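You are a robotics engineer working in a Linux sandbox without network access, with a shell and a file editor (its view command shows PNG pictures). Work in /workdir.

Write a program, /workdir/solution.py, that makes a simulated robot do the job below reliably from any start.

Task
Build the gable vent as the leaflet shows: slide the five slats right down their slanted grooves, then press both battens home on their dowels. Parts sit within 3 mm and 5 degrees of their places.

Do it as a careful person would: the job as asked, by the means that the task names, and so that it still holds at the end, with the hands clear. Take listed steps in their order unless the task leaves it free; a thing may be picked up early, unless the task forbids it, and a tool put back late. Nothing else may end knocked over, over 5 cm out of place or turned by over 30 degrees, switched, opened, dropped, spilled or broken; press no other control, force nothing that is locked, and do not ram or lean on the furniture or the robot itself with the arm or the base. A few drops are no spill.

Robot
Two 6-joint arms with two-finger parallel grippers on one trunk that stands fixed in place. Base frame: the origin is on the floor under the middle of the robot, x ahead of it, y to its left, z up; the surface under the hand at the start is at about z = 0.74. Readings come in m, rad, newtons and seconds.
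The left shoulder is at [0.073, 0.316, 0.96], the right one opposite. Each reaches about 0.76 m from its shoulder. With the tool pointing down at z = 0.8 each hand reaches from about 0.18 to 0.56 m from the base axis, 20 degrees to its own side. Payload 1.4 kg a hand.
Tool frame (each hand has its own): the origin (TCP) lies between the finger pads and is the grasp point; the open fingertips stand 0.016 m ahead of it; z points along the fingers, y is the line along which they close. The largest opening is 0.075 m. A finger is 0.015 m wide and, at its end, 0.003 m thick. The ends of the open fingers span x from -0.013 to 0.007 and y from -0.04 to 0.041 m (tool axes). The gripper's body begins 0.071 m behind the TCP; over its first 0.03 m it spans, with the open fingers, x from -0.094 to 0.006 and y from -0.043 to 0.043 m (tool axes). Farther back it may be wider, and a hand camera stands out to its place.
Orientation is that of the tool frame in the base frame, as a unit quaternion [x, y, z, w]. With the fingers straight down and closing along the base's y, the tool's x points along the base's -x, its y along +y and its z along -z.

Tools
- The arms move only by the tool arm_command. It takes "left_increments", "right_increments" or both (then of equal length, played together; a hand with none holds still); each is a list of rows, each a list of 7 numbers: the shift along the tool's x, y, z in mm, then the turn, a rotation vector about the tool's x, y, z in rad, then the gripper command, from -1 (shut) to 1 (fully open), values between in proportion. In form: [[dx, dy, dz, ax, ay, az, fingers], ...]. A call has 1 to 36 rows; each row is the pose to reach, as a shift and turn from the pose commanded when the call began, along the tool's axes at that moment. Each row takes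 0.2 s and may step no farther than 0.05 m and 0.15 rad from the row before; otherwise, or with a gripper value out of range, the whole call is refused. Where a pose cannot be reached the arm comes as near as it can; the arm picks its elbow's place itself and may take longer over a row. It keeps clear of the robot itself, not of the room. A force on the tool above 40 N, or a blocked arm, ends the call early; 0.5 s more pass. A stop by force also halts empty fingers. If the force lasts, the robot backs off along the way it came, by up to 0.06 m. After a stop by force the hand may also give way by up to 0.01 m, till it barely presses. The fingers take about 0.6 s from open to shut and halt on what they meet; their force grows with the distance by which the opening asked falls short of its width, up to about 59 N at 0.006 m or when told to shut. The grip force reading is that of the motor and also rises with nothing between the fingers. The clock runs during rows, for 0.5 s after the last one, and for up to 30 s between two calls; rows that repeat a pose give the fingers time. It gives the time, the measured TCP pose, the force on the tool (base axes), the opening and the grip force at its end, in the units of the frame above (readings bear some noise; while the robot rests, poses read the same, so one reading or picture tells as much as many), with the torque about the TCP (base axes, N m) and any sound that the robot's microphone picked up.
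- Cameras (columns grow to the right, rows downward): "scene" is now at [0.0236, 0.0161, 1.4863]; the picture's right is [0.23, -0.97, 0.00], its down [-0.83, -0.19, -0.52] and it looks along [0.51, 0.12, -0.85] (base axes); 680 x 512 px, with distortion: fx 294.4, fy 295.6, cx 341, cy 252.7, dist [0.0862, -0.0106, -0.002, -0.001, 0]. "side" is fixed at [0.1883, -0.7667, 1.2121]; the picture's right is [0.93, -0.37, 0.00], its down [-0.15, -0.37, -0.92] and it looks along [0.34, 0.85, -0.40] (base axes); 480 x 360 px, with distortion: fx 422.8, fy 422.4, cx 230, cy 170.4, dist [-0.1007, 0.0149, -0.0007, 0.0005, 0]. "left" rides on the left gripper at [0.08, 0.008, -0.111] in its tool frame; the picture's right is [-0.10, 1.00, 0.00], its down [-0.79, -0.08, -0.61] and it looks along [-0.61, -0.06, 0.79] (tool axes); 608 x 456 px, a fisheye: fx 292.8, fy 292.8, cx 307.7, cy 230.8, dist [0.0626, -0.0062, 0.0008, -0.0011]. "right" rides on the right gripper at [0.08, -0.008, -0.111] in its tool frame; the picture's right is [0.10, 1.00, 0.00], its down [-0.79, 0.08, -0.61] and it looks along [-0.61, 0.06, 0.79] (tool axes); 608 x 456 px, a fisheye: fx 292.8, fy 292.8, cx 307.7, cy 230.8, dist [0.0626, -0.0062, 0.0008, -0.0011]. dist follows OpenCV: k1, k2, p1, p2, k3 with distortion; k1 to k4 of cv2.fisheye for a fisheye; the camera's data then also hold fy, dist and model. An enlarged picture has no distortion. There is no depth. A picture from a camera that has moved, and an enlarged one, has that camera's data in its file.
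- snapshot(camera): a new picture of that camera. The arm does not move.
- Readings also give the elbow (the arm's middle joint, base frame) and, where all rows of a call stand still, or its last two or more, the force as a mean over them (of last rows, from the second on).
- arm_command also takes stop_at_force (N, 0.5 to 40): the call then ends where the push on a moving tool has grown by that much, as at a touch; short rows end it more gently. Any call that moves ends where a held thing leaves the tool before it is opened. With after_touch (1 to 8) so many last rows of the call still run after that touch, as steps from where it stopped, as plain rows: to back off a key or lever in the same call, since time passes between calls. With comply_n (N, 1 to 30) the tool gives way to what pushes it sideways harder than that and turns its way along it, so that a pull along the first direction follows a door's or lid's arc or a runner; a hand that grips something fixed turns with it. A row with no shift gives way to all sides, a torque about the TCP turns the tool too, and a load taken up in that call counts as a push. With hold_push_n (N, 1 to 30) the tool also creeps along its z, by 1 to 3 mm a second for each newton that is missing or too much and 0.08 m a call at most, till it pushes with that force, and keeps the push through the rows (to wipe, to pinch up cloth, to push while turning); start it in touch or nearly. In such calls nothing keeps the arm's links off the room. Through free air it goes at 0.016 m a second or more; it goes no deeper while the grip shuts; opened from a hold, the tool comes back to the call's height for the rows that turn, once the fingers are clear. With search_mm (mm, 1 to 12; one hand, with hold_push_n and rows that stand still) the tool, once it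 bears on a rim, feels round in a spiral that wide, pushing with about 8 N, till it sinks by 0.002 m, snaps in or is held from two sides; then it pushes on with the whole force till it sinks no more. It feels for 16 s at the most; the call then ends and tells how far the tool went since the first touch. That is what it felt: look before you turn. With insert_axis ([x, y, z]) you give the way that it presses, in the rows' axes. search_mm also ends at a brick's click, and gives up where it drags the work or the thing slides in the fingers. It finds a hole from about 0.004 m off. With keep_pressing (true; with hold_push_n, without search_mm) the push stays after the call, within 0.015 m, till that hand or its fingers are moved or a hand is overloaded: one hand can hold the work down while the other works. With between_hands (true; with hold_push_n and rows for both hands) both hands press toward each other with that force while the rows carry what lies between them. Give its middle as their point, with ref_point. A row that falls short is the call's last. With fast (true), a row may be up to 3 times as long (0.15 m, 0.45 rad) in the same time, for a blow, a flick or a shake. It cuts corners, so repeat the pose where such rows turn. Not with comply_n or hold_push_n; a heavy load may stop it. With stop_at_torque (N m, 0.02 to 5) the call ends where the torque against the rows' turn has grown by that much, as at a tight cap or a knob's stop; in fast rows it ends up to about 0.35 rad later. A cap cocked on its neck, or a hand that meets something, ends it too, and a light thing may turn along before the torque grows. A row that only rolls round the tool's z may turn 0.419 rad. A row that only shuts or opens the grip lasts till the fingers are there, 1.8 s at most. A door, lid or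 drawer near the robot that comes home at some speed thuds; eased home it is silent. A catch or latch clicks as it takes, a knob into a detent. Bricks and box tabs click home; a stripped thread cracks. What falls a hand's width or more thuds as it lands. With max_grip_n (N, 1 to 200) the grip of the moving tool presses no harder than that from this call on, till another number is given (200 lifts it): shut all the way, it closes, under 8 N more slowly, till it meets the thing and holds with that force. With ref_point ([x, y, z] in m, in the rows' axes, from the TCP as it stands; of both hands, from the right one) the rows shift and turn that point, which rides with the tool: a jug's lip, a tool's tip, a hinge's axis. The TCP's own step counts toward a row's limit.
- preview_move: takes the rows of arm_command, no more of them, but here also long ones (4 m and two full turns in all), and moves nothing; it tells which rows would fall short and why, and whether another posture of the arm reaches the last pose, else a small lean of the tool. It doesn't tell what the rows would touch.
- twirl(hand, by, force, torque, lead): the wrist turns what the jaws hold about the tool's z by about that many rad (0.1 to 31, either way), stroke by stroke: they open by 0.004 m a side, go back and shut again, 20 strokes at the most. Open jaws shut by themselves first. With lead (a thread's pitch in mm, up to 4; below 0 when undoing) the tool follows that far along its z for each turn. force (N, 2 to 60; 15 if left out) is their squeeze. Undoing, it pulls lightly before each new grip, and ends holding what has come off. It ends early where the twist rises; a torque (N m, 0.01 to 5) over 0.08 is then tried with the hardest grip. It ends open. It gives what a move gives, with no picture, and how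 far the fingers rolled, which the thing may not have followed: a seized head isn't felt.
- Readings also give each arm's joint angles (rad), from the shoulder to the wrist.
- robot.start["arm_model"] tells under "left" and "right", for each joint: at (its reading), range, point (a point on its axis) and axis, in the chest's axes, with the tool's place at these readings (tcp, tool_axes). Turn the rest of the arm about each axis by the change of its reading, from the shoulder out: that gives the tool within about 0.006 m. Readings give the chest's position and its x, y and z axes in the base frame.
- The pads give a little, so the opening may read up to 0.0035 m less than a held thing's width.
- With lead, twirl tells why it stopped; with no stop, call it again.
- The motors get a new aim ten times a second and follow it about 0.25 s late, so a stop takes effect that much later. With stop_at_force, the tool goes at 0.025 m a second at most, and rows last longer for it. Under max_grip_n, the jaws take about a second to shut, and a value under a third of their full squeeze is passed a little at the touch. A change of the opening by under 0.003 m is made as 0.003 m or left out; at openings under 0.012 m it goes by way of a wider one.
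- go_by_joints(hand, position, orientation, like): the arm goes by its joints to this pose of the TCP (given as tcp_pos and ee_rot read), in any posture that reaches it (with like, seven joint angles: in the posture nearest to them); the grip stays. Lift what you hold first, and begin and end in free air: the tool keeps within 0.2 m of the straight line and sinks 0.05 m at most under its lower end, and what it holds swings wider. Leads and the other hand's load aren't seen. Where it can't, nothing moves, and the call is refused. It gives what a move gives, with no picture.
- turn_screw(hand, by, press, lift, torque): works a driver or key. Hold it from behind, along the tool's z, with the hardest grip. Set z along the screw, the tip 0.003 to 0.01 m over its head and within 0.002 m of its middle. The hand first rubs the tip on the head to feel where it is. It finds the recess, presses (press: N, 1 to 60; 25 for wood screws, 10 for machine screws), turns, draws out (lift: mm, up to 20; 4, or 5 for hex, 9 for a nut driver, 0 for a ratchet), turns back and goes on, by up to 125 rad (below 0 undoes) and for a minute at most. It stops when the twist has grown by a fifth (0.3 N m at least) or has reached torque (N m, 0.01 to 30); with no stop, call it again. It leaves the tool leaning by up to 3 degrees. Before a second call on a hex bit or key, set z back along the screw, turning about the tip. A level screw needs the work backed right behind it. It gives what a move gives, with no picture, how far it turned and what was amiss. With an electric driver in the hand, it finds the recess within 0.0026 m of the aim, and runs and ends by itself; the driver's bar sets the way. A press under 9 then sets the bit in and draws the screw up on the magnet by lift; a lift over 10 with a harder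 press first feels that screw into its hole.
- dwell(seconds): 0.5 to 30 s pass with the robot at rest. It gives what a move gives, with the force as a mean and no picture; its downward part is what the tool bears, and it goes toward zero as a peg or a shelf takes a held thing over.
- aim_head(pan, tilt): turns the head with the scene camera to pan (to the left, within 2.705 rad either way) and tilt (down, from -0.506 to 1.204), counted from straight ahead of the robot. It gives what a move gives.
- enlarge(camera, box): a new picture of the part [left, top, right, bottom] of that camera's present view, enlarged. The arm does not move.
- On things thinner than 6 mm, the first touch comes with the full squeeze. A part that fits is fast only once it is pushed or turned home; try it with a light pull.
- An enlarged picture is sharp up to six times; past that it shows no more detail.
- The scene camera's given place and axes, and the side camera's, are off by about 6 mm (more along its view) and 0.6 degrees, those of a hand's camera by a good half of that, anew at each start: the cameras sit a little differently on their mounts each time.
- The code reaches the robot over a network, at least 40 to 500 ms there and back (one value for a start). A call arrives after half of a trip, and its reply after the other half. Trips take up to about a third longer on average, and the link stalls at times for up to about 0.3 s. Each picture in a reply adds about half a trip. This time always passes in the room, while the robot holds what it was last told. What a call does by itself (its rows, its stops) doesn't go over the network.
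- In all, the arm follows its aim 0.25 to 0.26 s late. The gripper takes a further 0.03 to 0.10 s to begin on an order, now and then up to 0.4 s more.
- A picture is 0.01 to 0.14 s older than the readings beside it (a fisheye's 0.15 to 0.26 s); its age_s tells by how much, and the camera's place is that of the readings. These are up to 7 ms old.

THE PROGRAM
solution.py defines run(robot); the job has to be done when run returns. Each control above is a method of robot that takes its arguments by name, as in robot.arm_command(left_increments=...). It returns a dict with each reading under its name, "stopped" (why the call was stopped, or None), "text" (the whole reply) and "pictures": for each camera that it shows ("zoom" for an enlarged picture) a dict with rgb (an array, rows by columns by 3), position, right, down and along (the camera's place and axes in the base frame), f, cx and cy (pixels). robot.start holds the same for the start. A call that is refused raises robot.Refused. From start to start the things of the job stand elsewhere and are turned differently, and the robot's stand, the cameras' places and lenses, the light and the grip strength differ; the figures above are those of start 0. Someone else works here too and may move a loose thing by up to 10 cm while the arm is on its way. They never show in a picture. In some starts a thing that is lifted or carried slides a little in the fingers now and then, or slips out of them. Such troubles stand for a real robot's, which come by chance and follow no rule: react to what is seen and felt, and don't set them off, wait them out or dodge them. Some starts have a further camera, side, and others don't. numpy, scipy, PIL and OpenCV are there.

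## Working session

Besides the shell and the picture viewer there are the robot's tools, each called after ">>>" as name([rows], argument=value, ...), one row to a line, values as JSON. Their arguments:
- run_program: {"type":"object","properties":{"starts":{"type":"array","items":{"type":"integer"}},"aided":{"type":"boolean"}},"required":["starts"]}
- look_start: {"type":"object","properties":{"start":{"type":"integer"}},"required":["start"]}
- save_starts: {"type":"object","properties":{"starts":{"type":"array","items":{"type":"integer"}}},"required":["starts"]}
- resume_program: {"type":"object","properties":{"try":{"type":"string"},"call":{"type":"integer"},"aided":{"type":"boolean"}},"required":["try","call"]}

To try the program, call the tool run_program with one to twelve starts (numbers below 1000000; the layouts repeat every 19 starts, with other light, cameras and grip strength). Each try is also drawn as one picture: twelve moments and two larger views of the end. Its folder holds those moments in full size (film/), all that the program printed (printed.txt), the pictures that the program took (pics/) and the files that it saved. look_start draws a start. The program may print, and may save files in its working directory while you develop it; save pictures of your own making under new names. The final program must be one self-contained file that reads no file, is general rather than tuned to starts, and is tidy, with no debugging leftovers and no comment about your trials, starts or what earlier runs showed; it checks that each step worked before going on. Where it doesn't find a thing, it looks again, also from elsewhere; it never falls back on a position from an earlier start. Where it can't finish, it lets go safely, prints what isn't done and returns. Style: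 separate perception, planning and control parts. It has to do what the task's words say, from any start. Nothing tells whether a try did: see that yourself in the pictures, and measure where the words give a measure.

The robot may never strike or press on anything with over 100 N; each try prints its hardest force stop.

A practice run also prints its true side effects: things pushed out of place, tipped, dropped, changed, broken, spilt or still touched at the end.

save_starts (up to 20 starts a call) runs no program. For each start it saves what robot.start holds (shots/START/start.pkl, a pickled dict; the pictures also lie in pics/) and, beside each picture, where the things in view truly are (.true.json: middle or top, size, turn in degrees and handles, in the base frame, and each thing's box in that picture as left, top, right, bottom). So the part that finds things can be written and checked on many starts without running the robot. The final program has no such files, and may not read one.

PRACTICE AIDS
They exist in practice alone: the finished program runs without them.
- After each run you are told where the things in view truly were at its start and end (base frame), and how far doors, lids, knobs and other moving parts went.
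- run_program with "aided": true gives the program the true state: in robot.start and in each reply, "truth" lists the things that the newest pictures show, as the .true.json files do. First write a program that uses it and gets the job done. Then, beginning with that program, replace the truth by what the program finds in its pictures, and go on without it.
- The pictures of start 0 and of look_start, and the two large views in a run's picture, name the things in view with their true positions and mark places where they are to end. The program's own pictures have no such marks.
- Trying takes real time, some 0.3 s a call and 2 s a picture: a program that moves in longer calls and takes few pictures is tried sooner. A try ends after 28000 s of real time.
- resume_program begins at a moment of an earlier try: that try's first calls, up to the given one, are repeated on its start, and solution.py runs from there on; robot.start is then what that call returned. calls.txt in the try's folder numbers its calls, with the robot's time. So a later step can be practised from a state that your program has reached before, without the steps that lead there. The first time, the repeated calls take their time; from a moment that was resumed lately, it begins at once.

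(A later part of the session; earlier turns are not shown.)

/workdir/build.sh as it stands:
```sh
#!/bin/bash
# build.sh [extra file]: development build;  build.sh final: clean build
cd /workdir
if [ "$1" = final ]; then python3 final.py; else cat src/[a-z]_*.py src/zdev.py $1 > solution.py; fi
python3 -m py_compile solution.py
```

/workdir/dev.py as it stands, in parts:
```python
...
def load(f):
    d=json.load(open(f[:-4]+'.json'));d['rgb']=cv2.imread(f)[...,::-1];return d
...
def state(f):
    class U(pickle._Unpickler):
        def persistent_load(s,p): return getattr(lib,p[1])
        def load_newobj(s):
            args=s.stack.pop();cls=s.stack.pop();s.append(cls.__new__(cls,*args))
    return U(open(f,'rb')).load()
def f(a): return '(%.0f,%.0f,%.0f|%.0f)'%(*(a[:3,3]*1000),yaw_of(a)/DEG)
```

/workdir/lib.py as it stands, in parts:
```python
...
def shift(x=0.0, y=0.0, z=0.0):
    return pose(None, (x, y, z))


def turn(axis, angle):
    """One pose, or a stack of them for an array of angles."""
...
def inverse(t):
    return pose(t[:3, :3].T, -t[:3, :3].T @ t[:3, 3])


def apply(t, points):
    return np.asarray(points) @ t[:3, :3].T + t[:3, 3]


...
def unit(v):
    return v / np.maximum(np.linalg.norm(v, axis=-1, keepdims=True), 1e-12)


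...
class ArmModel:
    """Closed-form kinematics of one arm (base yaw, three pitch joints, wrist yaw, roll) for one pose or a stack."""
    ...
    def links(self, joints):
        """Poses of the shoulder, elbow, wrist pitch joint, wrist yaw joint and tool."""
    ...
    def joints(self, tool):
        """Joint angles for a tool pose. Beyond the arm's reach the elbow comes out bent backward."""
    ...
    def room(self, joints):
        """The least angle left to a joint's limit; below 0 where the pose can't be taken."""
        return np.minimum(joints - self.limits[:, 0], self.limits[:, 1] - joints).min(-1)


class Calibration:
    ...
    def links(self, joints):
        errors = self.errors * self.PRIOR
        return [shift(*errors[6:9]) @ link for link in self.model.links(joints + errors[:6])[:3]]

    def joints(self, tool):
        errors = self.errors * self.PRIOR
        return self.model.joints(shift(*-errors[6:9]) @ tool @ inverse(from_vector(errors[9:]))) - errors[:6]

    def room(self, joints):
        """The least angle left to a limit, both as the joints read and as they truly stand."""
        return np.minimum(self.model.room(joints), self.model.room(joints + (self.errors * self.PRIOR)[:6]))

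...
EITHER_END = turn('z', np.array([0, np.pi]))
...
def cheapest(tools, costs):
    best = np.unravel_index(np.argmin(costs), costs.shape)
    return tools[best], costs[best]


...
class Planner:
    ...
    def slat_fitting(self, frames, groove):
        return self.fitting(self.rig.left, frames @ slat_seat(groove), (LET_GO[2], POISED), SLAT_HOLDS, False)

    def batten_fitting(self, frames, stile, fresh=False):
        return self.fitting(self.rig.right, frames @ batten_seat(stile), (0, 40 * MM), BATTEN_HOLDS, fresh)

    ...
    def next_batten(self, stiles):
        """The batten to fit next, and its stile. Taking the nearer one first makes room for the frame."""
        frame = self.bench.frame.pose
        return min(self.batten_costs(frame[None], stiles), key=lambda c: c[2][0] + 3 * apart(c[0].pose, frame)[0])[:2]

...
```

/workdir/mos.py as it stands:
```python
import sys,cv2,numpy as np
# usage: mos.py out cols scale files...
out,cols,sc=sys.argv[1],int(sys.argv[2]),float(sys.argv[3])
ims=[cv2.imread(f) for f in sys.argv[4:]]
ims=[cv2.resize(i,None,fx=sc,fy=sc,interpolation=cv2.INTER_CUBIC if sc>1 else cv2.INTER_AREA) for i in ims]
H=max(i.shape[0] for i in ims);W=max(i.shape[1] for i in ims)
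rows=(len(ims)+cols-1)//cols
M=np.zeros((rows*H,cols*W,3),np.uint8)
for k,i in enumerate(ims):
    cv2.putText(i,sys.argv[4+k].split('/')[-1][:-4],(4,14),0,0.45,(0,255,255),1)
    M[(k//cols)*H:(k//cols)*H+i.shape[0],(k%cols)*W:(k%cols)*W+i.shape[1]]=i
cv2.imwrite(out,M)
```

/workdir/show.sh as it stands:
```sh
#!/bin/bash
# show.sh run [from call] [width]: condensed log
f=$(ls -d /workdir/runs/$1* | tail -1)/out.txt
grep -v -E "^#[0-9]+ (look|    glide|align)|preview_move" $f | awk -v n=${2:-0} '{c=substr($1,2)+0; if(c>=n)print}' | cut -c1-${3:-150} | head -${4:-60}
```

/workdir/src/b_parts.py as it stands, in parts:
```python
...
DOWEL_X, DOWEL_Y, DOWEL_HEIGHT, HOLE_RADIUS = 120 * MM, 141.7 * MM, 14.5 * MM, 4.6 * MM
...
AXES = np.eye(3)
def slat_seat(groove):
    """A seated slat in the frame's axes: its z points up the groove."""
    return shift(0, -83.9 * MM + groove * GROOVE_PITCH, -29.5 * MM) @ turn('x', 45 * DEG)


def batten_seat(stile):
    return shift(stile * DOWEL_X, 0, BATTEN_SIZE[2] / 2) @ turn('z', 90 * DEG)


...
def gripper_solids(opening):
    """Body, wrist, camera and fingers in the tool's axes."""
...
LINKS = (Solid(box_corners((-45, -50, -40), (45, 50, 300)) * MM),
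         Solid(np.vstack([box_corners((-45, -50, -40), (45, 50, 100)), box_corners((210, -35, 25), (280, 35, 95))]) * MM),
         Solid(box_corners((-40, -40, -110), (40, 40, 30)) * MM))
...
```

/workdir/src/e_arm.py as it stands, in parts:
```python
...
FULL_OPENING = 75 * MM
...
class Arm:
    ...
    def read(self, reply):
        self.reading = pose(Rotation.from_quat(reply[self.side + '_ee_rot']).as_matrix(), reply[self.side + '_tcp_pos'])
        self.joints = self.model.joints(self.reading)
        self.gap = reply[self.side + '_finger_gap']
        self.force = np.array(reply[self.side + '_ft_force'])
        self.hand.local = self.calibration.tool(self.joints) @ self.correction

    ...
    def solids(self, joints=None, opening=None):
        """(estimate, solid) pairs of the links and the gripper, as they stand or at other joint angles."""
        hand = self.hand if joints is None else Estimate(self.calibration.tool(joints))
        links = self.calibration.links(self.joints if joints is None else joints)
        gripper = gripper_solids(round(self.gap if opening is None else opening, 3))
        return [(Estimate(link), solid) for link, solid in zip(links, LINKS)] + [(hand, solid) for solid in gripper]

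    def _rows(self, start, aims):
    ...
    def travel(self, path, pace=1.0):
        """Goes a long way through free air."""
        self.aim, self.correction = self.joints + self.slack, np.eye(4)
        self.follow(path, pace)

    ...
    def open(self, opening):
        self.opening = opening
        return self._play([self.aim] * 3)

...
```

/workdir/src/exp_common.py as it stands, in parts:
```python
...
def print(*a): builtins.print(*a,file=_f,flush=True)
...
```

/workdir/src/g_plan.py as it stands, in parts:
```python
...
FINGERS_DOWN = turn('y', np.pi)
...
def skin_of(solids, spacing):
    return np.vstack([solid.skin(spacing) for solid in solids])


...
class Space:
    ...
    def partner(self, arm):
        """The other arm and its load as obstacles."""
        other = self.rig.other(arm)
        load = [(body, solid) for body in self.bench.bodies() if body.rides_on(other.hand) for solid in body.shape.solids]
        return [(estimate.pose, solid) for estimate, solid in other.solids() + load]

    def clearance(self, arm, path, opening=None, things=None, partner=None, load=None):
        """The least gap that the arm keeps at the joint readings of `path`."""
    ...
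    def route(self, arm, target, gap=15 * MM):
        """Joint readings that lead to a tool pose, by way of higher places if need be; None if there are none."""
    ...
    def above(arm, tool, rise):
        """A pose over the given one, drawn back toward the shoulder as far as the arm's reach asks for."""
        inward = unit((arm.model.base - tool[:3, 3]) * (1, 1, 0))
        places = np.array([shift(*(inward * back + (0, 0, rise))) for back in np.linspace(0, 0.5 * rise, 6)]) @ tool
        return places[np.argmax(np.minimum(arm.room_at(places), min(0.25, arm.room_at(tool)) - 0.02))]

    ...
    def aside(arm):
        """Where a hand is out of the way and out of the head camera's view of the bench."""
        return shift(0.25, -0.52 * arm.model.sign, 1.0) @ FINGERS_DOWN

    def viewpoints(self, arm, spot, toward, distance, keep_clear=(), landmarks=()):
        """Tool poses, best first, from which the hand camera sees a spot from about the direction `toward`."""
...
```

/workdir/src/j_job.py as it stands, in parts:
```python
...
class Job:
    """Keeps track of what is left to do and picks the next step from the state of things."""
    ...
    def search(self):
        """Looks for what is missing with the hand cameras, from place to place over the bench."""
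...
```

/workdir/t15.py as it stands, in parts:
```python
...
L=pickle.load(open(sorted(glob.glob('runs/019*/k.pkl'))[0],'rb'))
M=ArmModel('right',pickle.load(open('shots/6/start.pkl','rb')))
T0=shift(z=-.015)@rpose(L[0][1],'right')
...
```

```bash
cd /workdir && awk '{c=substr($1,2)+0; if(c>=276&&c<=306)print}' runs/021_start12/out.txt | grep -v -E "preview|truth vent" | cut -c1-170; ./show.sh 021_start12 306 120 40 | grep -v survey
```

```text
#276     glide r 1 [-2.  -1.9 -1.1  0.1  0.  -0.5] [ 5.5  1.   0.8] room 0.05
#277     glide r 1 [ 1.1  2.2  2.6 -0.   0.1  0.2] [ 1.8  0.6 -1.4] room 0.13
#278     glide r 1 [ 0.1 -0.9 -0.5 -0.2  0.1  0.2] [ 4.4 -0.2  0.5] room 0.05
#279     glide r 1 [ 3.1  3.2  3.1 -0.3 -0.1  0.2] [-1.8 -0.4 -1. ] room 0.15
#281 look l[ 1.3 -0.4 -0.2 -0.   0.  -0.1] r[-1.   2.3  0.8  0.2 -0.2  0.1] batten1:0.92(43)/0.62(22) frame:0.88(110)/0.73(82)
#281 align [-0.1  6.8 -5.2 -0.1  7.7 -4.6]
#282     glide r 1 [-0.4 -1.3  0.7 -0.4  0.3  0. ] [ 7.4  1.9 -0.2] room -0.10
#283     glide r 1 [ 0.6  3.8 -1.2  0.5 -0.2 -0.1] [-7.7 -2.1 -2.8] room 0.13
#284     glide r 1 [-0.  -2.2  1.  -0.1  0.1  0.2] [ 6.7  2.1 -0.5] room -0.07
#285     glide r 1 [-2.4 -1.4 -5.5  0.7 -0.2 -0.6] [-11.5  -2.2  -1.7] room 0.03
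#287 look l[-5.4  0.   0.7 -0.1 -0.4  0.3] r[-0.2 -2.5 -2.8 -0.3  0.4 -0.5] batten1:0.74(43)/0.66(21) frame:0.95(148)/0.77(85)
#287 align [ 1.  -6.4 13.8  1.  -9.6  8.7]
#288     glide r 1 [ 2.2  1.9  2.8 -0.1 -0.1  0.1] [-1.6 -1.  -1.3] room 0.19
#289     glide r 1 [ 0.4  0.   0.8 -0.3 -0.   0.2] [ 0.  -0.1 -0.6] room 0.12
#290     glide r 1 [-2.3 -0.2 -2.6  0.1 -0.  -0.1] [-1.3 -0.5 -1. ] room 0.13
#291     glide r 1 [ 1.5  0.2  0.5 -0.   0.1 -0. ] [ 0.1  0.7 -0.5] room 0.15
#293 look l[ 1.8 -0.2 -0.1  0.1  0.2  0. ] r[-0.2 -0.6  0.6 -0.1 -0.1  0. ] batten1:0.89(43)/0.75(22) frame:0.88(137)/0.75(83)
#293 align [-2.   0.9 -3.5 -2.   0.1 -2.1]
#294     glide r 2 [-10.1   0.3 -21.    0.7  -0.2  -0.5] [-1.4 -1.4  6.9] room 0.24
#296 look l[ 0.5  0.3 -0.1  0.   0.  -0.1] r[ 0.3 -1.  -0.4  0.1 -0.1  0.1] batten1:0.92(42)/0.75(22) frame:0.89(137)/0.74(82)
#296 entered [  1.3   0.9  13.9   1.3   0.9  13.7]
#296    truth cedar batten [0.541, -0.094, 0.826] 0 1
#296    truth cedar batten [0.297, -0.093, 0.812] 0 0
#298     glide r 9 [-0.4 -2.6 -0.   0.4 -0.7  0.1] [ 0.1 -1.2  5.8] room 0.24
#300 look l[ 1.2  0.3 -0.1  0.   0.  -0.1] r[ 0.4  0.7  0.7  0.1 -0.1  0.2] batten1:0.93(42)/0.71(22) frame:0.84(133)/0.75(82)
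#300 entered [-0.1  0.4 13.6 -0.1  1.6 12.7]
#300    truth cedar batten [0.543, -0.092, 0.826] 0 1
#300    truth cedar batten [0.297, -0.093, 0.812] 0 0
#302     glide r 9 [-0.2 -1.1  0.3  0.2 -0.2  0.1] [ 0.8 -1.5  5.6] room 0.25
#304 look l[ 0.   0.1 -0.1  0.  -0.  -0. ] r[ 0.   0.2  0.   0.  -0.   0.1] batten1:0.93(42)/0.66(22) frame:0.84(130)/0.75(82)
#304 entered [-0.2  0.3 13.5 -0.2  1.7 12.6]
#304    truth cedar batten [0.544, -0.092, 0.826] 0 1
#304    truth cedar batten [0.297, -0.093, 0.812] 0 0
#305     glide r 2 [ 0.6 -1.3  0.5 -0.   0.2 -0.1] [ 2.  -0.1  0.6] room 0.08
#305 SETBACK the batten did not find its dowels
#306     glide r 1 [ 1.4  1.9  4.6 -0.3 -0.2  0.1] [ 1.7  0.8 -1.1] room 0.10
#314 frame move inf 1.22 [left (0,-143,-16|-0.0) (420,-120,804|-180.0)]
#327 carried frame@(419,-119,803|-179.6)
#327    truth vent frame [0.417, -0.115, 0.779] -180 0
#331 frame frame@(418,-118,804|-179.6)
#331    truth vent frame [0.417, -0.115, 0.779] -180 0
#362 entered [  0.7   7.6  14.5   0.7   5.6  15.1]
#362    truth cedar batten [0.543, -0.115, 0.826] 1 2
#362    truth cedar batten [0.297, -0.116, 0.812] 0 0
#363 SETBACK the batten did not find its dowels
#392 entered [-0.6 -0.4  5.7 -0.6 -0.9  5.9]
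#392    truth cedar batten [0.537, -0.113, 0.818] 0 0
#392    truth cedar batten [0.297, -0.116, 0.812] 0 0
#393   ! arm_command None heard: snap
#393 press [ -0.  -0. -20.] [-2.8 -0.1 17.6] 31
#399 heights [ 0.3  0.3] 0.847 71.3
#399    truth cedar batten [0.537, -0.113, 0.812] 0 1
#399    truth cedar batten [0.297, -0.116, 0.812] 0 0
```

```bash
cd /workdir && python3 mos.py v/a.png 1 0.9 runs/021_start12/look304.jpg runs/021_start12/look392.jpg; grep -E "look|take batten|frame" runs/021_start12/out.txt | awk '{c=substr($1,2)+0; if(c>=240&&c<=281)print}' | cut -c1-170
```

```text
#240 look l[ 0.5 -0.3  0.9  0.3 -0.4  0.1] frame:0.91(168) batten1:0.79(21)
#242 look l[-0.5  0.3  0.7  0.3  0.2 -0.1] batten1:0.65(16) frame:0.89(138)
#248 carried frame@(420,-91,804|179.8)
#248    truth vent frame [0.417, -0.094, 0.779] -180 0
#252 look l[ 0.1 -0.4 -0.8 -0.2 -0.3  0.1] frame:0.91(181) batten1:0.80(22)
#252 frame frame@(421,-95,804|179.8)
#252    truth vent frame [0.417, -0.093, 0.779] -180 0
#252 take batten 1.46 [-30.   0.  13.   0. 156.   0.]
#255 look r[ 0.1 -0.3  0.  -0.2  0.1  0.2] batten1:0.81(24) frame:0.89(74)
#257 look r[-0.5 -0.6  0.1  0.1  0.1 -0. ] batten1:0.75(25) frame:0.76(53)
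#269 look l[ 0.3 -0.3  0.2 -0.   0.1  0.1] r[ 1.6  1.   0.7 -0.   0.2 -0.1] batten1:0.91(43)/0.80(22) frame:0.93(148)/0.79(87)
#275 look l[ 3.5  0.1 -0.4  0.1  0.2 -0.3] r[ 0.   2.8  1.5  0.4 -0.5  0.2] batten1:0.93(43)/0.65(22) frame:0.89(108)/0.74(82)
#281 look l[ 1.3 -0.4 -0.2 -0.   0.  -0.1] r[-1.   2.3  0.8  0.2 -0.2  0.1] batten1:0.92(43)/0.62(22) frame:0.88(110)/0.73(82)
```

View /workdir/v/a.png

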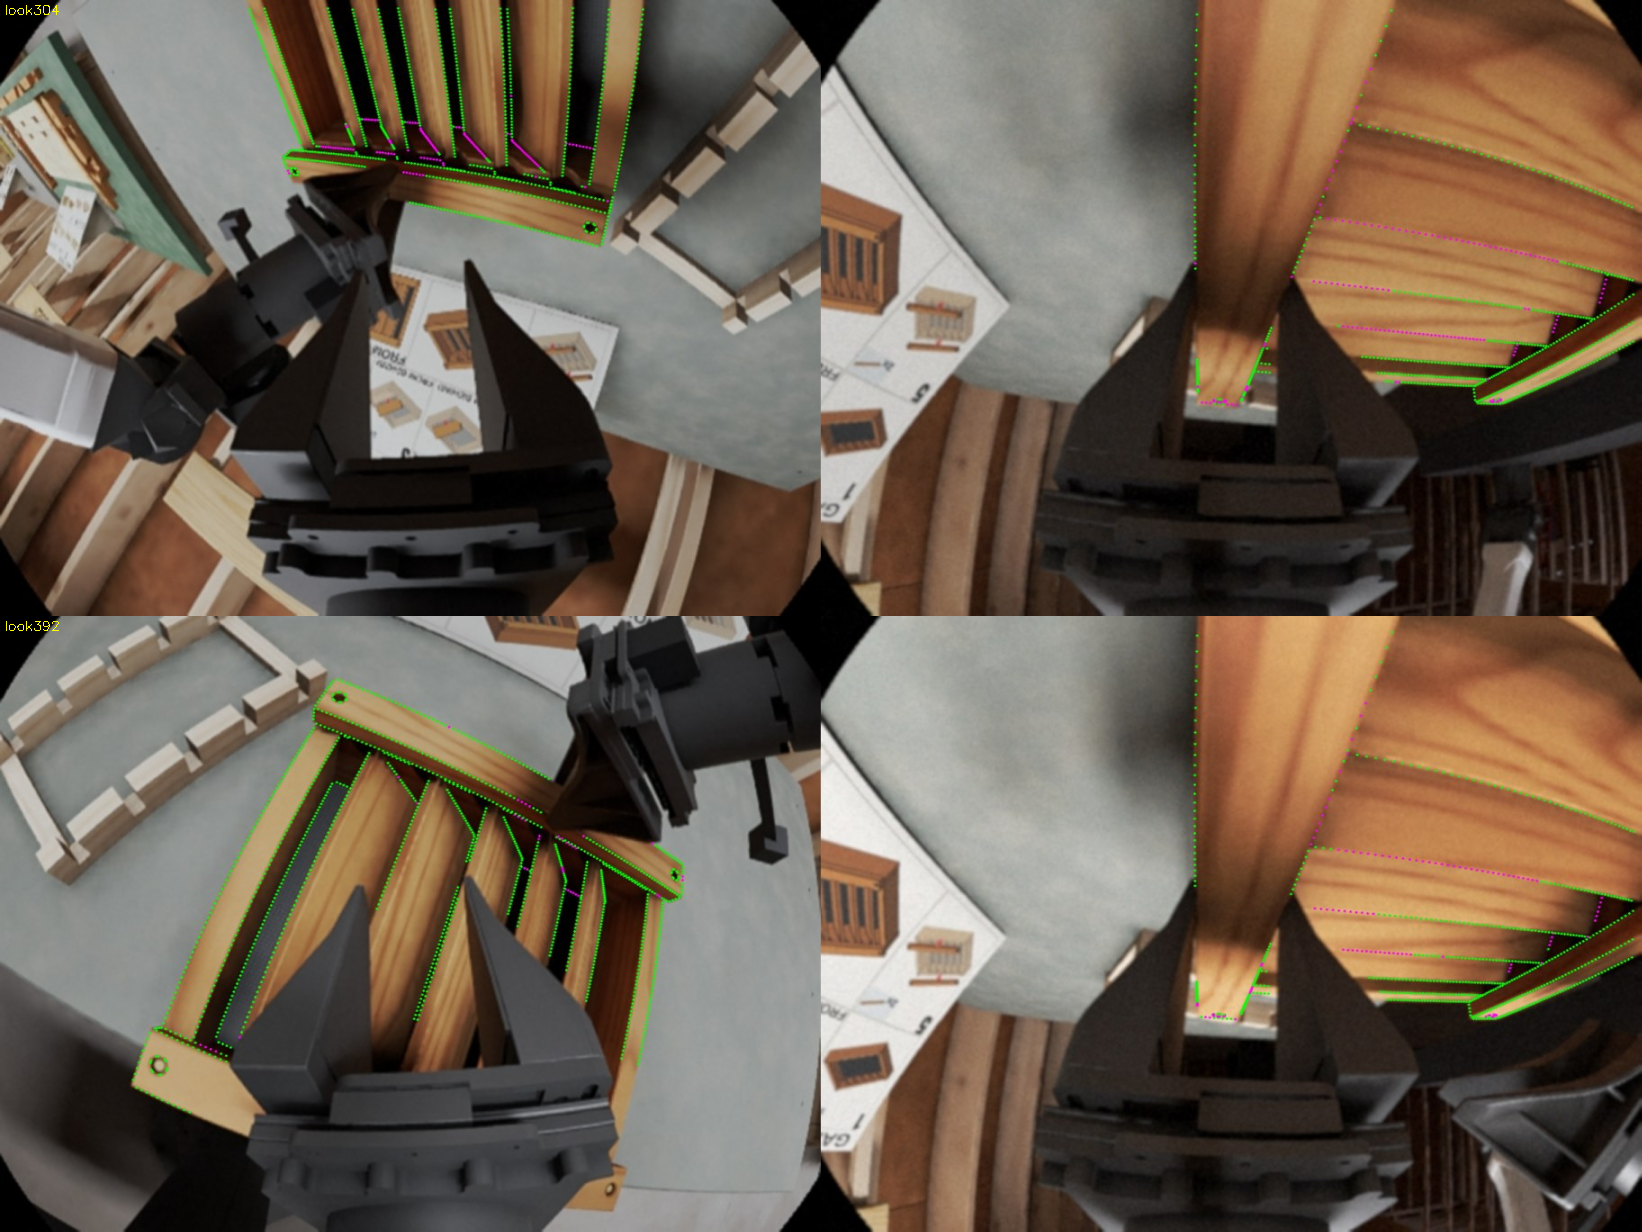

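```bash
cd /workdir && awk '{c=substr($1,2)+0; if(c>=138&&c<=161||c>=196&&c<=216)print}' runs/021_start3/out.txt | grep -v -E "preview|truth vent" | cut -c1-175; ./show.sh 021_start3 10 130 200 | grep -E "frame|take|entered|press|blocked"
```

```text
#138     glide l 8 [-0.3 -1.   2.8 -0.1 -0.1  0. ] [-0.4  0.7 -1.6] room 0.38
#145 look l[ 0.2 -0.1  0.9 -0.1 -0.   0. ] r[ 0.6  0.7 -0.9 -0.   0.3  0.1] slat2:0.84(7)/0.95(34) batten1:0.93(28)/0.83(22) frame:0.89(124)/0.95(158)
#146     glide l 2 [-0.4 -1.4  1.4 -0.2 -0.3 -0.2] [ 0.9 -1.3  0. ] room 0.23
#147     glide l 1 [ 0.6 -1.2  0.7  0.3  0.1  0.1] [-1.   1.8 -0.1] room 0.21
#148     glide l 1 [ 0.7  0.8  0.1 -0.3  0.1  0.3] [-1.2  1.8  0.4] room 0.21
#149     glide l 1 [-1.   0.2 -0.3  0.  -0.   0.2] [-0.6  1.6 -0.3] room 0.20
#151 look l[-0.4 -0.8 -0.3 -0.1 -0.2 -0.1] r[ 0.  -0.1  0.2  0.   0.1 -0. ] slat2:0.99(5)/0.89(29) batten1:0.87(22)/0.84(21) frame:0.93(129)/0.96(162)
#151 align [-2.5  0.6 -4.8 -2.4  0.  -1.3]
#152     glide l 1 [ 0.6 -2.6  1.6  0.2  0.3 -0. ] [ 0.4 -1.9 -0.2] room 0.15
#153     glide l 1 [ 0.1  3.6 -3.3 -0.1 -0.4 -0.4] [-0.2 -0.4 -0.7] room 0.16
#154     glide l 1 [-0.3 -0.7 -0.5  0.3 -0.1  0.1] [ 0.   1.  -0.3] room 0.16
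#156 look l[ 0.5  0.6  0.3  0.  -0.  -0. ] r[ 0. -0.  0.  0. -0. -0.] slat2:1.00(5)/0.90(30) batten1:0.88(22)/0.83(21) frame:0.93(145)/0.96(161)
#156 align [-0.1  0.  -0.2 -0.1  0.1  0.4]
#157     glide l 6 [ 1.   6.5 -8.9 -1.1  0.7  1.6] [ 0.1 -4.   2.7] room 0.53
#159 look l[-0.4 -0.6 -1.5 -0.   0.1  0.3] r[ 0.5  0.2  0.3  0.1 -0.  -0.1] slat2:0.99(5)/0.94(27) batten1:0.94(20)/0.83(21) frame:0.91(108)/0.95(149)
#159 entered [-3.   2.2 56.9 -2.4 10.6 71.2]
#160     glide l 4 [-0.7 -7.5 12.   0.8  0.2 -1.2] [-1.   1.4 -1.3] room 0.55
#160 SETBACK the slat did not find its grooves
#202 look l[-0.5 -0.4  1.3 -0.2 -0.2 -0.1] r[ 1.5  0.4  0.9  0.1  0.2 -0.2] slat1:0.72(8)/0.95(34) batten1:0.95(28)/0.86(14) batten0:0.00(0)/0.92(16) frame:0.91(152)/0.96(172)
#203     glide l 2 [-0.2  0.2  0.9  0.3 -0.5  0.2] [ 0.2  0.4  0.1] room 0.02
#204     glide l 1 [ 0.9 -0.3  0.8 -0.1 -0.2  0.3] [-1.2  3.  -0.4] room 0.01
#205   ! arm_command None left hand out of reach, approached as far as the arm can: row 3 (row 3: joint 4 at its end (1 is at the shoulder); short by 0.003 m and 0.017 rad)
#205     glide l 1 [ 1.9 -1.   1.1 -0.1  0.1 -0.1] [ 1.3 -3.7  0.9] room 0.00
#206     glide l 1 [ 2.2 -1.   1.7 -0.2  0.   0.5] [ 0.2 -1.  -0.2] room 0.01
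#208 look l[ 0.4 -0.6 -0.3 -0.  -0.1  0. ] r[-0.   0.2 -0.1 -0.   0.  -0. ] slat1:0.95(6)/0.97(32) batten1:0.92(23)/0.87(14) batten0:0.00(0)/0.93(15) frame:0.93(179)/0.96(172)
#208 align [ 2.3  0.3 -1.1  2.3  2.4 -1. ]
#209     glide l 1 [ 1.4 -0.   0.8  0.1  0.  -0. ] [ 0.6 -0.5 -1.5] room -0.00
#210     glide l 1 [ 0.4  0.3 -0.3  0.  -0.3 -0.2] [-0.2  2.5 -0.7] room 0.00
#212 look l[-0.2 -0.3 -0.3  0.  -0.1 -0. ] r[-0.3  0.1  0.2  0.  -0.1  0. ] slat1:0.99(5)/0.97(32) batten1:0.92(25)/0.79(13) batten0:0.00(0)/0.93(15) frame:0.92(174)/0.96(172)
#212 align [-0.3  0.6 -0.1 -0.3 -0.5  1.8]
#213     glide l 6 [ -5.8   4.1 -10.3   0.1   1.9   1.2] [-1.9 -3.7  2.2] room 0.31
#215 look l[ 0.1 -0.3 -1.1 -0.   0.3  0.4] r[ 0.3 -0.   0.  -0.  -0.  -0. ] slat1:0.99(5)/0.95(28) batten1:0.84(21)/0.86(13) batten0:0.00(0)/0.94(15) frame:0.92(137)/0.95(170)
#215 entered [  3.    0.7  58.8   3.5   6.8  71. ]
#216     glide l 4 [-8.9 -2.  10.1  0.2 -1.3 -1. ] [-0.2  0.3 -0.1] room 0.34
#216 SETBACK the slat did not find its grooves
#11 find frame@(500,29,804|-10.7) 0.955 [0.86 0.95 0.52 0.53 0.5 0.58 0.43 0.5 0.46 0.47]
#17 find frame@(500,29,804|-10.7) 0.963 [0.87 0.96 0.42 0.46 0.46 0.48 0.45 0.44 0.44 0.46]
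#20 frame move inf 1.53 [right (0,-143,-16|180.0) (480,30,844|-60.0)]
#34 carried frame@(477,29,842|-60.1)
#34    truth vent frame [0.474, 0.028, 0.812] -60 1
#38 frame frame@(476,26,804|-59.7)
#38    truth vent frame [0.475, 0.026, 0.779] -60 0
#38 frame move 0.717 0.717 None
#51 take slat 0 [   0.    0.   31. -180.    0.    0.]
#84 entered [-1.5  0.5 53.2 -1.4  1.3 53.4]
#89 take slat 0 [   0.    0.   31. -180.    0.    0.]
#122 entered [-1.1  0.2 54.9 -1.1 -0.2 54.9]
#127 take slat 0 [   0.    0.   31. -180.    0.    0.]
#159 entered [-3.   2.2 56.9 -2.4 10.6 71.2]
#168 survey frame@(476,26,804|-59.6) 0.957 277
#181 entered [-0.3  1.  55.2 -0.3  0.7 55.6]
#186 take slat 0.131 [   0.    0.   31. -180.    0.    0.]
#215 entered [  3.    0.7  58.8   3.5   6.8  71. ]
#225 survey frame@(476,25,804|-59.7) 0.958 307
#247 entered [ 16.9  10.8  71.3  16.9   8.8  65.9]
#257 survey frame@(476,26,804|-59.7) 0.957 307
#257 frame move inf 1.75 [right (0,-143,-16|-0.0) (480,70,804|-60.0)]
#268 carried frame@(481,66,804|-60.5)
#268    truth vent frame [0.483, 0.06, 0.779] -62 0
#272 frame frame@(484,61,804|-61.0)
#272    truth vent frame [0.484, 0.063, 0.779] -61 0
#291 entered [  0.1   1.   52.5   0.2   1.5  54.2]
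#310 take slat 0 [   0.    0.   31. -180.    0.    0.]
#335 entered [  1.1   0.4  53.7   1.1   1.7  55.7]
#340 take batten 1 [-60.   0.  13.   0. 156.   0.]
#375 entered [-0.2 -0.1  9.2 -0.2  0.4  5.9]
#376 press [ -0.  -0. -20.] [-0.6  1.  18.5] 31
#378 press [ -0.  -0. -28.] [-0.5  2.6 24.5] 31
#380   ! arm_command stopped in row 21 (right hand): the arm was blocked; the commanded pose is now the measured one heard: snap
#380 press [ -0.  -0. -35.] [-0.4 -0.3  1.8] 31
#386 take batten 0.4 [   0.    0.   13.    0.  156.    0.]
#424 entered [ 0.3  0.6  9.3  0.3  1.4  9. ]
#425 press [ -0.  -0. -20.] [-0.7 -0.4 16. ] 31
#427 press [ -0.  -0. -28.] [  1.    2.   21.8] 31
```

```bash
cd /workdir && ls runs/021_start14/*.pkl runs/021_start7/*.pkl | tr '\n' ' '; cat > t17.py <<'EOF'
from dev import *
J=state('runs/021_start14/state210.pkl');B=J.bench;R=J.rig;S=J.space
for a in R.arms: a.may_follow=lambda p:True
print([f(a.pose) for a in R.arms],[a.joints for a in R.arms],J.stiles)
bat,stile=J.planner.next_batten(J.stiles);print(stile)
seat=batten_seat(stile);F=B.frame.pose
end,_=cheapest(EITHER_END,J.planner.batten_fitting(F[None],stile)[0,0])
tools=[F@seat@shift(z=h)@end@inverse(bat.local) for h in (.045,0)]
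holes=apply(F@seat,[(x,0,.03) for x in(-DOWEL_Y,DOWEL_Y)])
outward=unit((R.left.model.base-holes.mean(0))*(1,1,0))
keep=[(e.pose,s) for t in tools for e,s in R.right.solids(R.right.calibration.joints(t))]
t=time.time()
for i,v in enumerate(itertools.islice(S.viewpoints(R.left,holes.mean(0),.6*outward+AXES[2],.27,keep,holes),12)):
    q=R.left.calibration.joints(v)
    print(f(v),q,S.clearance(R.left,q),S.clearance(R.left,q,things=[]),S.route(R.left,v) is not None,time.time()-t)
print(S.clearance(R.left,R.left.joints))
J=state('runs/021_start7/state064.pkl');B=J.bench;R=J.rig;S=J.space
for a in R.arms: a.may_follow=lambda p:True
print([f(a.pose) for a in R.arms],[a.joints for a in R.arms])
F=B.frame.pose;slat=R.left.load
end,c=cheapest(EITHER_END,J.planner.slat_fitting(F[None],4)[0,0])
T=F@slat_seat(4)@shift(z=.125)@end@inverse(slat.local);q=R.left.calibration.joints(T)
print(c,f(T),q,R.left.calibration.room(q),S.clearance(R.left,q),S.clearance(R.left,q,things=[]),S.clearance(R.left,R.left.joints),S.route(R.left,T))
EOF
python3 t17.py
```

```text
runs/021_start14/scenes.pkl runs/021_start14/state210.pkl runs/021_start14/state218.pkl runs/021_start14/state226.pkl runs/021_start14/state234.pkl runs/021_start14/state242.pkl runs/021_start14/state250.pkl runs/021_start14/state258.pkl runs/021_start7/scenes.pkl runs/021_start7/state064.pkl runs/021_start7/state091.pkl runs/021_start7/state113.pkl runs/021_start7/state123.pkl runs/021_start7/state130.pkl runs/021_start7/state137.pkl ['(339,81,867|93)', '(518,-31,871|-177)'] [array([ 1.04,  0.27,  2.23,  0.17,  2.23, -0.66]), array([0.56, 0.85, 1.04, 0.83, 1.78, 0.45])] [-1, 1]
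1
(466,96,919|-119) [0.19 0.72 1.32 1.07 0.92 1.3 ] 0.039999999999999994 0.039999999999999994 False 0.3136017322540283
(451,89,917|-103) [0.19 0.6  1.58 0.86 0.83 1.58] 0.038808594216291264 0.038808594216291264 False 0.49391674995422363
(423,84,892|-115) [0.25 0.36 2.09 0.2  0.96 1.66] 0.035492148397232984 0.035492148397232984 False 0.6709277629852295
(477,82,910|-129) [ 0.17  0.55  2.   -0.14  0.67  1.75] 0.030695837921516953 0.030695837921516953 False 0.8601953983306885
(493,102,926|-105) [0.18 0.47 1.77 0.42 0.97 1.74] 0.039999999999999994 0.039999999999999994 False 1.0480420589447021
(443,99,888|-118) [0.15 0.57 1.83 0.48 0.75 1.47] 0.039999999999999994 0.039999999999999994 False 1.2160780429840088
(499,91,904|-127) [0.12 0.73 1.73 0.17 0.5  1.71] 0.03642241237479926 0.03814955087793645 False 1.3958964347839355
(432,91,960|-134) [0.2  0.21 2.11 0.1  0.88 1.44] 0.039999999999999994 0.039999999999999994 False 1.566831111907959
(473,99,973|-112) [0.14 0.41 1.78 0.49 0.75 1.72] 0.03897347116587227 0.03897347116587227 False 1.7505033016204834
(515,108,919|-98) [0.13 0.69 1.45 0.76 0.84 1.69] 0.039999999999999994 0.039999999999999994 False 1.9312489032745361
(528,93,903|-134) [0.11 1.09 1.02 1.02 0.42 1.24] 0.0339384270109393 0.03701554021759393 False 2.0859694480895996
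(462,109,887|-114) [0.1  0.82 1.47 0.91 0.62 1.3 ] 0.039999999999999994 0.039999999999999994 False 2.247223377227783
0.022027365996708948
['(473,436,909|-69)', '(249,-521,1002|180)'] [array([-0.38,  0.71,  1.14,  1.33,  1.59,  1.54]), array([-0.77,  0.18,  1.54,  1.39,  1.59, -0.8 ])]
0.0 (489,81,883|80) [ 0.67  0.48  1.91  0.06  1.91 -1.22] 0.8373559619310598 0.03074549775709401 0.039999999999999994 0.023481442728505747 None
```

```bash
cd /workdir && cat >> t17.py <<'EOF'
def why(S,arm,target):
    start,goal=arm.joints,arm.calibration.joints(target)
    home = arm.calibration.joints(S.aside(arm))
    ups = [arm.calibration.joints(S.above(arm, arm.pose, rise)) for rise in (0.04, 0.09)]
    overs = [arm.calibration.joints(S.above(arm, target, rise)) for rise in (0.04, 0.09)]
    for det in ([],[ups[0],overs[0]],[ups[1],overs[1]],[ups[1],home,overs[1]]):
        c=np.array([start,*det,goal])
        path=np.vstack([np.linspace(a,b,8)[1:] for a,b in zip(c,c[1:])])
        print(arm.calibration.room(c),'all',np.array([S.clearance(arm,q)*1000 for q in path]).round().astype(int),'nothing',np.array([S.clearance(arm,q,things=[],partner=[])*1000 for q in path]).round().astype(int))
why(S,R.left,T)
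J=state('runs/021_start14/state210.pkl');B=J.bench;R=J.rig;S=J.space
why(S,R.left,v)
EOF
python3 t17.py | tail -8; grep -c preview runs/021_start14/calls.txt;  sed -n '200,211p' runs/021_start14/calls.txt | tr '\n' ';'
```

```text
[0.21 0.84] all [ 3 -3 20 10 -1 -1 31] nothing [40 40 29 18 24 40 40]
[0.21 0.12 0.84 0.84] all [29 35 40 40 40 40 40 38 16 14  9 19 31 40 40 40 40 40 40 36 31] nothing [40 40 40 40 40 40 40 40 40 40 40 40 40 40 40 40 40 40 40 40 40]
[ 0.21 -0.03  0.84  0.84] all [37 40 40 40 40 40 40 40 40 39 28 34 40 40 40 40 40 40 40 40 31] nothing [40 40 40 40 40 40 40 40 40 40 40 40 40 40 40 40 40 40 40 40 40]
[ 0.21 -0.03  0.08  0.84  0.84] all [37 40 40 40 40 40 40 40 40 40 40 29 27 26 33 40 40 40 40 40 40 40 40 40 40 40 40 31] nothing [40 40 40 40 40 40 40 40 40 40 40 29 27 26 33 40 40 40 40 40 40 40 40 40 40 40 40 40]
[0.8  0.58] all [ 5 -3 -8 -8  5 34 40] nothing [39 40 40 40 40 40 40]
[0.8  0.87 0.5  0.58] all [20 17 15 13 10  8  6  0 -4  6 16 40 40 40 40 40 40 40 40 40 40] nothing [28 34 39 40 40 40 40 40 40 40 40 40 40 40 40 40 40 40 40 40 40]
[0.8  0.87 0.34 0.58] all [ 16  11   5  12  13  17  20   7 -11   7  17  40  32  40  40  40  40  40  40  40  40] nothing [35 40 40 40 40 40 40 40 40 40 40 40 40 40 40 40 40 40 40 40 40]
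[0.8  0.87 0.12 0.34 0.58] all [16 11  5 12 13 17 20 34 40 40 40 40 40 40 40 40 40 40 40 40 40 40 40 40 40 40 40 40] nothing [35 40 40 40 40 40 40 40 40 40 40 40 40 40 40 40 40 40 40 40 40 40 40 40 40 40 40 40]
38
200 310.9 s preview_move;201 316.1 s arm_command;202 316.3 s snapshot;203 319.3 s arm_command;204 319.4 s snapshot;205 321.2 s arm_command;206 322.4 s arm_command;207 324.4 s arm_command;208 327.9 s arm_command;209 328.0 s preview_move;210 329.8 s arm_command;211 331.2 s preview_move;
```

```bash
cd /workdir && cat > src/exp9.py <<'EOF'

def run(robot):
    J=Job(robot);R=J.rig
    for arm in R.arms: arm.travel([arm.calibration.joints(J.space.aside(arm))])
    rnd=np.random.default_rng(1);out=[]
    def sample(arm,ylo,yhi):
        while True:
            T=shift(rnd.uniform(.3,.58),rnd.uniform(ylo,yhi),rnd.uniform(.93,1.05))@turn('z',rnd.uniform(-np.pi,np.pi))@turn('y',rnd.uniform(0,1.0))@turn('z',rnd.uniform(-np.pi,np.pi))@FINGERS_DOWN
            q=arm.model.joints(T)
            if arm.model.room(q)>.15 and min(apply(e.pose,s.corners)[:,2].min() for e,s in arm.solids(q))>.88: return q
    for k in range(8):
        R.left.travel([sample(R.left,-.02,.15)])
        for j in range(30):
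            q=sample(R.right,-.1,.2)
            path=np.linspace(R.right.joints,q,61)[25:]
            t=robot.preview_move(**R.right._rows(R.right.joints,path))['text']
            out.append((R.left.joints,path,t))
    pickle.dump(out,open('prev.pkl','wb'))
EOF
./build.sh src/exp9.py
```

```text
(no output)
```

>>> run_program(starts=[6])

```text
start 6: the program ran to its end; ended at 109 s after 252 calls; force stops 0; side effects: none; picture: runs/022_start6/film.png
truly, at the start (base frame, m): vent frame middle [0.425, 0.009, 0.779], turned 80.0 degrees; cedar slat middle [0.432, 0.323, 0.787], turned -85.0 degrees; cedar slat middle [0.486, 0.327, 0.787], turned -85.0 degrees; cedar slat middle [0.541, 0.332, 0.787], turned -85.0 degrees; cedar slat middle [0.596, 0.336, 0.787], turned -85.0 degrees; cedar slat middle [0.651, 0.341, 0.787], turned -85.0 degrees; cedar batten middle [0.471, -0.215, 0.748], turned -93.0 degrees; cedar batten middle [0.509, -0.283, 0.748], turned 94.0 degrees; slat rack middle [0.541, 0.332, 0.757], turned -85.0 degrees
truly, at the end (base frame, m): vent frame middle [0.425, 0.009, 0.779], turned 80.0 degrees; cedar slat middle [0.432, 0.323, 0.787], turned -85.0 degrees; cedar slat middle [0.486, 0.327, 0.787], turned -85.0 degrees; cedar slat middle [0.541, 0.332, 0.787], turned -85.0 degrees; cedar slat middle [0.596, 0.336, 0.787], turned -85.0 degrees; cedar slat middle [0.651, 0.341, 0.787], turned -85.0 degrees; cedar batten middle [0.471, -0.215, 0.748], turned -93.0 degrees; cedar batten middle [0.509, -0.283, 0.748], turned 94.0 degrees; slat rack middle [0.541, 0.332, 0.757], turned -85.0 degrees; vent leaflet middle [0.811, 0.04, 0.873], turned -88.0 degrees
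```

```bash
cd /workdir && ./build.sh && cat > t18.py <<'EOF'
from dev import *
import re,collections
D=pickle.load(open('runs/022_start6/prev.pkl','rb'))
st=pickle.load(open('shots/6/start.pkl','rb'))
ML,MR=ArmModel('left',st),ArmModel('right',st)
print([t[:420] for _,_,t in D if 'other arm' in t][0])
names=['upper','fore','wrist','body','wristcyl','cam','web','f','f','f','f','f','f']
def solids(M,q):
    L=M.links(q);return list(zip(L[:3],LINKS))+[(L[4],s) for s in gripper_solids(FULL_OPENING)]
from scipy.spatial import cKDTree
def dist(ql,qr):
    A=[apply(p,skin_of((s,),.008)) for p,s in solids(ML,ql)];B=[apply(p,skin_of((s,),.008)) for p,s in solids(MR,qr)]
    ia=np.repeat(range(len(A)),[len(a) for a in A]);ib=np.repeat(range(len(B)),[len(a) for a in B])
    d,j=cKDTree(np.vstack(A)).query(np.vstack(B),distance_upper_bound=.3);k=d.argmin()
    return d[k],tuple(sorted((names[ia[j[k]]],names[ib[k]])))
res=collections.defaultdict(list);data=[]
for ql,path,t in D:
    m=re.search(r'rows? (\d+)[^\n]*?(other arm|body|end)',t)
    n=int(m.group(1)) if m else 37
    if m and m.group(2)!='other arm': continue
    if n==1: continue
    data.append((ql,path,n))
    if m:
        d,p=dist(ql,path[n-1]);res[p].append(round(d*1000))
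for p,v in res.items(): print(p,sorted(v))
pickle.dump(data,open('v/prevdata.pkl','wb'))
EOF
python3 t18.py
```

```text
right hand would fall short: row 34, 35, 36 (row 34: the arm would meet the other arm; short by 0.007 m and 0.017 rad; no clear posture reaches the last pose from here; it does with the tool turned by [0.175, 0.192, 0.035] rad about the base axes)
('f', 'f') [0, 1, 1, 1, 1, 1, 1, 1, 1, 2, 2, 2, 3, 20]
('body', 'wrist') [0, 1, 1, 1, 1, 1, 1, 1, 1, 1, 1, 1, 2, 2, 2, 2, 4, 5, 6, 6, 8, 9, 10, 16, 17, 20, 28, 29, 35, 39]
('body', 'body') [0, 0, 0, 1, 1, 1, 1, 1, 1, 2, 2, 48]
('cam', 'f') [0, 1]
('body', 'f') [1, 1, 1, 1, 1, 1, 1, 1, 1, 1, 1, 1, 1, 1, 1, 1, 2, 3, 3, 3, 25, 29, 31, 34, 39, 40, 43, 45, 49]
('body', 'web') [0, 0, 1, 1, 3]
('body', 'wristcyl') [0, 0, 1, 1, 1, 1, 1, 1, 1, 2, 34]
('cam', 'wristcyl') [0, 1, 2, 7]
('f', 'wrist') [1, 30, 36]
('wrist', 'wristcyl') [17, 18]
('cam', 'wrist') [1, 1, 2, 8, 12, 19]
('wrist', 'wrist') [24]
('f', 'wristcyl') [57]
('fore', 'fore') [41]
('fore', 'wrist') [34]
('body', 'cam') [0, 1, 1, 1, 1, 1, 1, 1, 1, 27]
('f', 'web') [1, 1, 1]
('body', 'fore') [1, 1, 3]
('cam', 'cam') [1]
('cam', 'web') [1]
('web', 'wrist') [2]
```

```bash
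cd /workdir && cat > t19.py <<'EOF'
from dev import *
data=pickle.load(open('v/prevdata.pkl','rb'))
st=pickle.load(open('shots/6/start.pkl','rb'))
ML,MR=ArmModel('left',st),ArmModel('right',st)
QL=[];QR=[];y=[]
for ql,path,n in data:
    for i in range(min(n,36)):
        if i>=n-4 or i%4==0: QL.append(ql);QR.append(path[i]);y.append(i==n-1)
QL,QR,y=map(np.array,(QL,QR,y));print(len(y),y.sum())
LL,LR=ML.links(QL),MR.links(QR)
def pts(L,p):
    e,w,h,t=(L[i] for i in (1,2,3,4))
    P=lambda T,v:(T@np.r_[v,1])[:,:3]
    a=P(e,[0,0,0]);b=P(w,[0,0,0]);c=P(h,[0,0,0]);d=P(t,[p[3],0,p[4]])
    s=np.linspace(0,1,9)[:,None,None]
    X=np.vstack([a+(b-a)*s,b+(c-b)*s[::2],c+(d-c)*s]);r=np.r_[[p[0]]*9,[p[1]]*5,np.linspace(p[2],p[5],9)]
    return X,r
def gap(p):
    (A,ra),(B,rb)=pts(LL,p),pts(LR,p)
    return (np.linalg.norm(A[:,None]-B[None],axis=-1)-ra[:,None,None]-rb[None,:,None]).min((0,1))
def loss(p):
    g=gap(p);return np.log1p(np.exp(np.where(y,g,-g)/.003)).sum()
from scipy.optimize import minimize
for p0 in ([.06,.06,.06,0,0,.04],[.06,.06,.06,-.044,-.03,.04]):
    r=minimize(loss,p0,method='Powell',options=dict(xtol=1e-3,ftol=1e-3));g=gap(r.x)
    print(r.x*1000,r.fun,np.percentile(g[y]*1000,[0,5,50,95,100]),np.percentile(g[~y]*1000,[0,1,5]))
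EOF
python3 t19.py
```

```text
2563 141
[   75.94 -2570.51    66.29    12.21 -1009.56 -3578.03] 853.6567291972609 [-31.55 -22.69  -0.34  52.51 102.21] [-24.02  -9.03   6.94]
[   75.48    66.59 -3558.03  4615.67   -30.   -3438.9 ] 854.1788044946368 [-31.39 -22.97  -0.94  52.67 101.62] [-23.85  -8.85   7.16]/workdir/t19.py:22: RuntimeWarning: overflow encountered in exp
  g=gap(p);return np.log1p(np.exp(np.where(y,g,-g)/.003)).sum()
```

```bash
cd /workdir && sed -i 's/r=minimize(loss,p0,method=.Powell.,options=dict(xtol=1e-3,ftol=1e-3))/r=minimize(lambda x:loss(x\/100),np.array(p0)*100,method="L-BFGS-B",bounds=[(1,12)]*3+[(-8,3),(-12,4),(0,12)],options=dict(eps=1e-3));r.x=r.x\/100/' t19.py && python3 t19.py
```

```text
2563 141
[ 74.29  64.01  64.82   1.16 -23.22  27.3 ] 680.4484770710889 [-30.13 -21.9   -2.16  50.02  62.73] [-21.34  -7.99   7.11]
[ 74.28  60.17  64.81   1.15 -23.26  27.3 ] 680.449231079681 [-30.11 -21.88  -2.13  50.04  62.75] [-21.32  -7.98   7.13]
```

```bash
cd /workdir && python3 - <<'EOF'
exec(open('t19.py').read().split('def pts')[0])
P=lambda T,v:(T@np.r_[v,1])[:,:3]
def segs(L):
    s0,e,w,h,t=L;s=np.linspace(0,1,12)[:,None,None];Z=[0,0,0]
    S=dict(upper=(P(s0,Z),P(e,Z)),fore=(P(e,Z),P(w,Z)),wrist=(P(w,Z),P(h,Z)),fl=(P(h,Z),P(t,[-.044,0,-.11])),body=(P(t,[-.044,0,-.11]),P(t,[-.044,0,-.07])),fing=(P(t,[-.03,0,-.06]),P(t,Z)),cam=(P(t,[0,0,-.13]),P(t,[.08,0,-.12])))
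    return {k:a+(b-a)*s for k,(a,b) in S.items()}
A,B=segs(LL),segs(LR);expl=np.zeros(len(y),bool)
K=list(A)
for i,a in enumerate(K):
    for b in K[i:]:
        d=np.minimum(*[np.linalg.norm(A[u][:,None]-B[v][None],axis=-1).min((0,1)) for u,v in((a,b),(b,a))])
        th=d[~y].min();e=(d<th+.012)&y;expl|=e
        if e.sum()>2: print(a,b,'least free %.0f'%(th*1000),np.sort(d[~y])[:4]*1000,'explains',e.sum())
print(expl.sum(),y.sum())
EOF
```

```text
2563 141
upper upper least free 382 [381.75 386.77 390.6  391.71] explains 4
upper fore least free 224 [224.04 224.84 228.87 230.56] explains 8
upper wrist least free 196 [195.72 199.77 202.68 203.9 ] explains 5
upper fl least free 196 [195.72 199.77 202.68 203.9 ] explains 5
upper body least free 221 [220.72 224.38 227.96 228.14] explains 5
upper fing least free 252 [252.11 259.93 262.37 262.79] explains 6
fore fore least free 131 [130.56 132.62 133.08 136.47] explains 10
fore wrist least free 118 [118.29 120.34 124.56 125.48] explains 16
fore fl least free 103 [103.01 112.37 116.82 119.56] explains 7
fore body least free 103 [102.65 111.82 113.04 114.17] explains 7
fore fing least free 124 [123.71 124.24 127.07 128.67] explains 12
fore cam least free 89 [89.38 89.95 90.31 93.41] explains 5
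wrist wrist least free 119 [119.47 120.2  121.53 121.62] explains 48
wrist fl least free 95 [ 94.64  98.34 103.16 104.46] explains 30
wrist body least free 76 [75.89 81.7  86.29 91.06] explains 5
wrist fing least free 85 [ 85.32  93.62  95.89 101.93] explains 6
wrist cam least free 43 [42.58 46.16 48.87 55.22] explains 3
fl fl least free 76 [76.12 79.58 85.16 85.89] explains 10
fl body least free 57 [56.66 58.4  63.11 66.39] explains 11
fl fing least free 61 [60.62 62.43 67.86 72.3 ] explains 13
body body least free 37 [36.64 39.03 39.44 44.94] explains 4
body fing least free 40 [39.94 42.73 43.55 44.3 ] explains 12
body cam least free 12 [11.99 13.23 14.74 15.52] explains 4
fing cam least free 6 [5.56 5.7  5.88 7.64] explains 4
90 141
```

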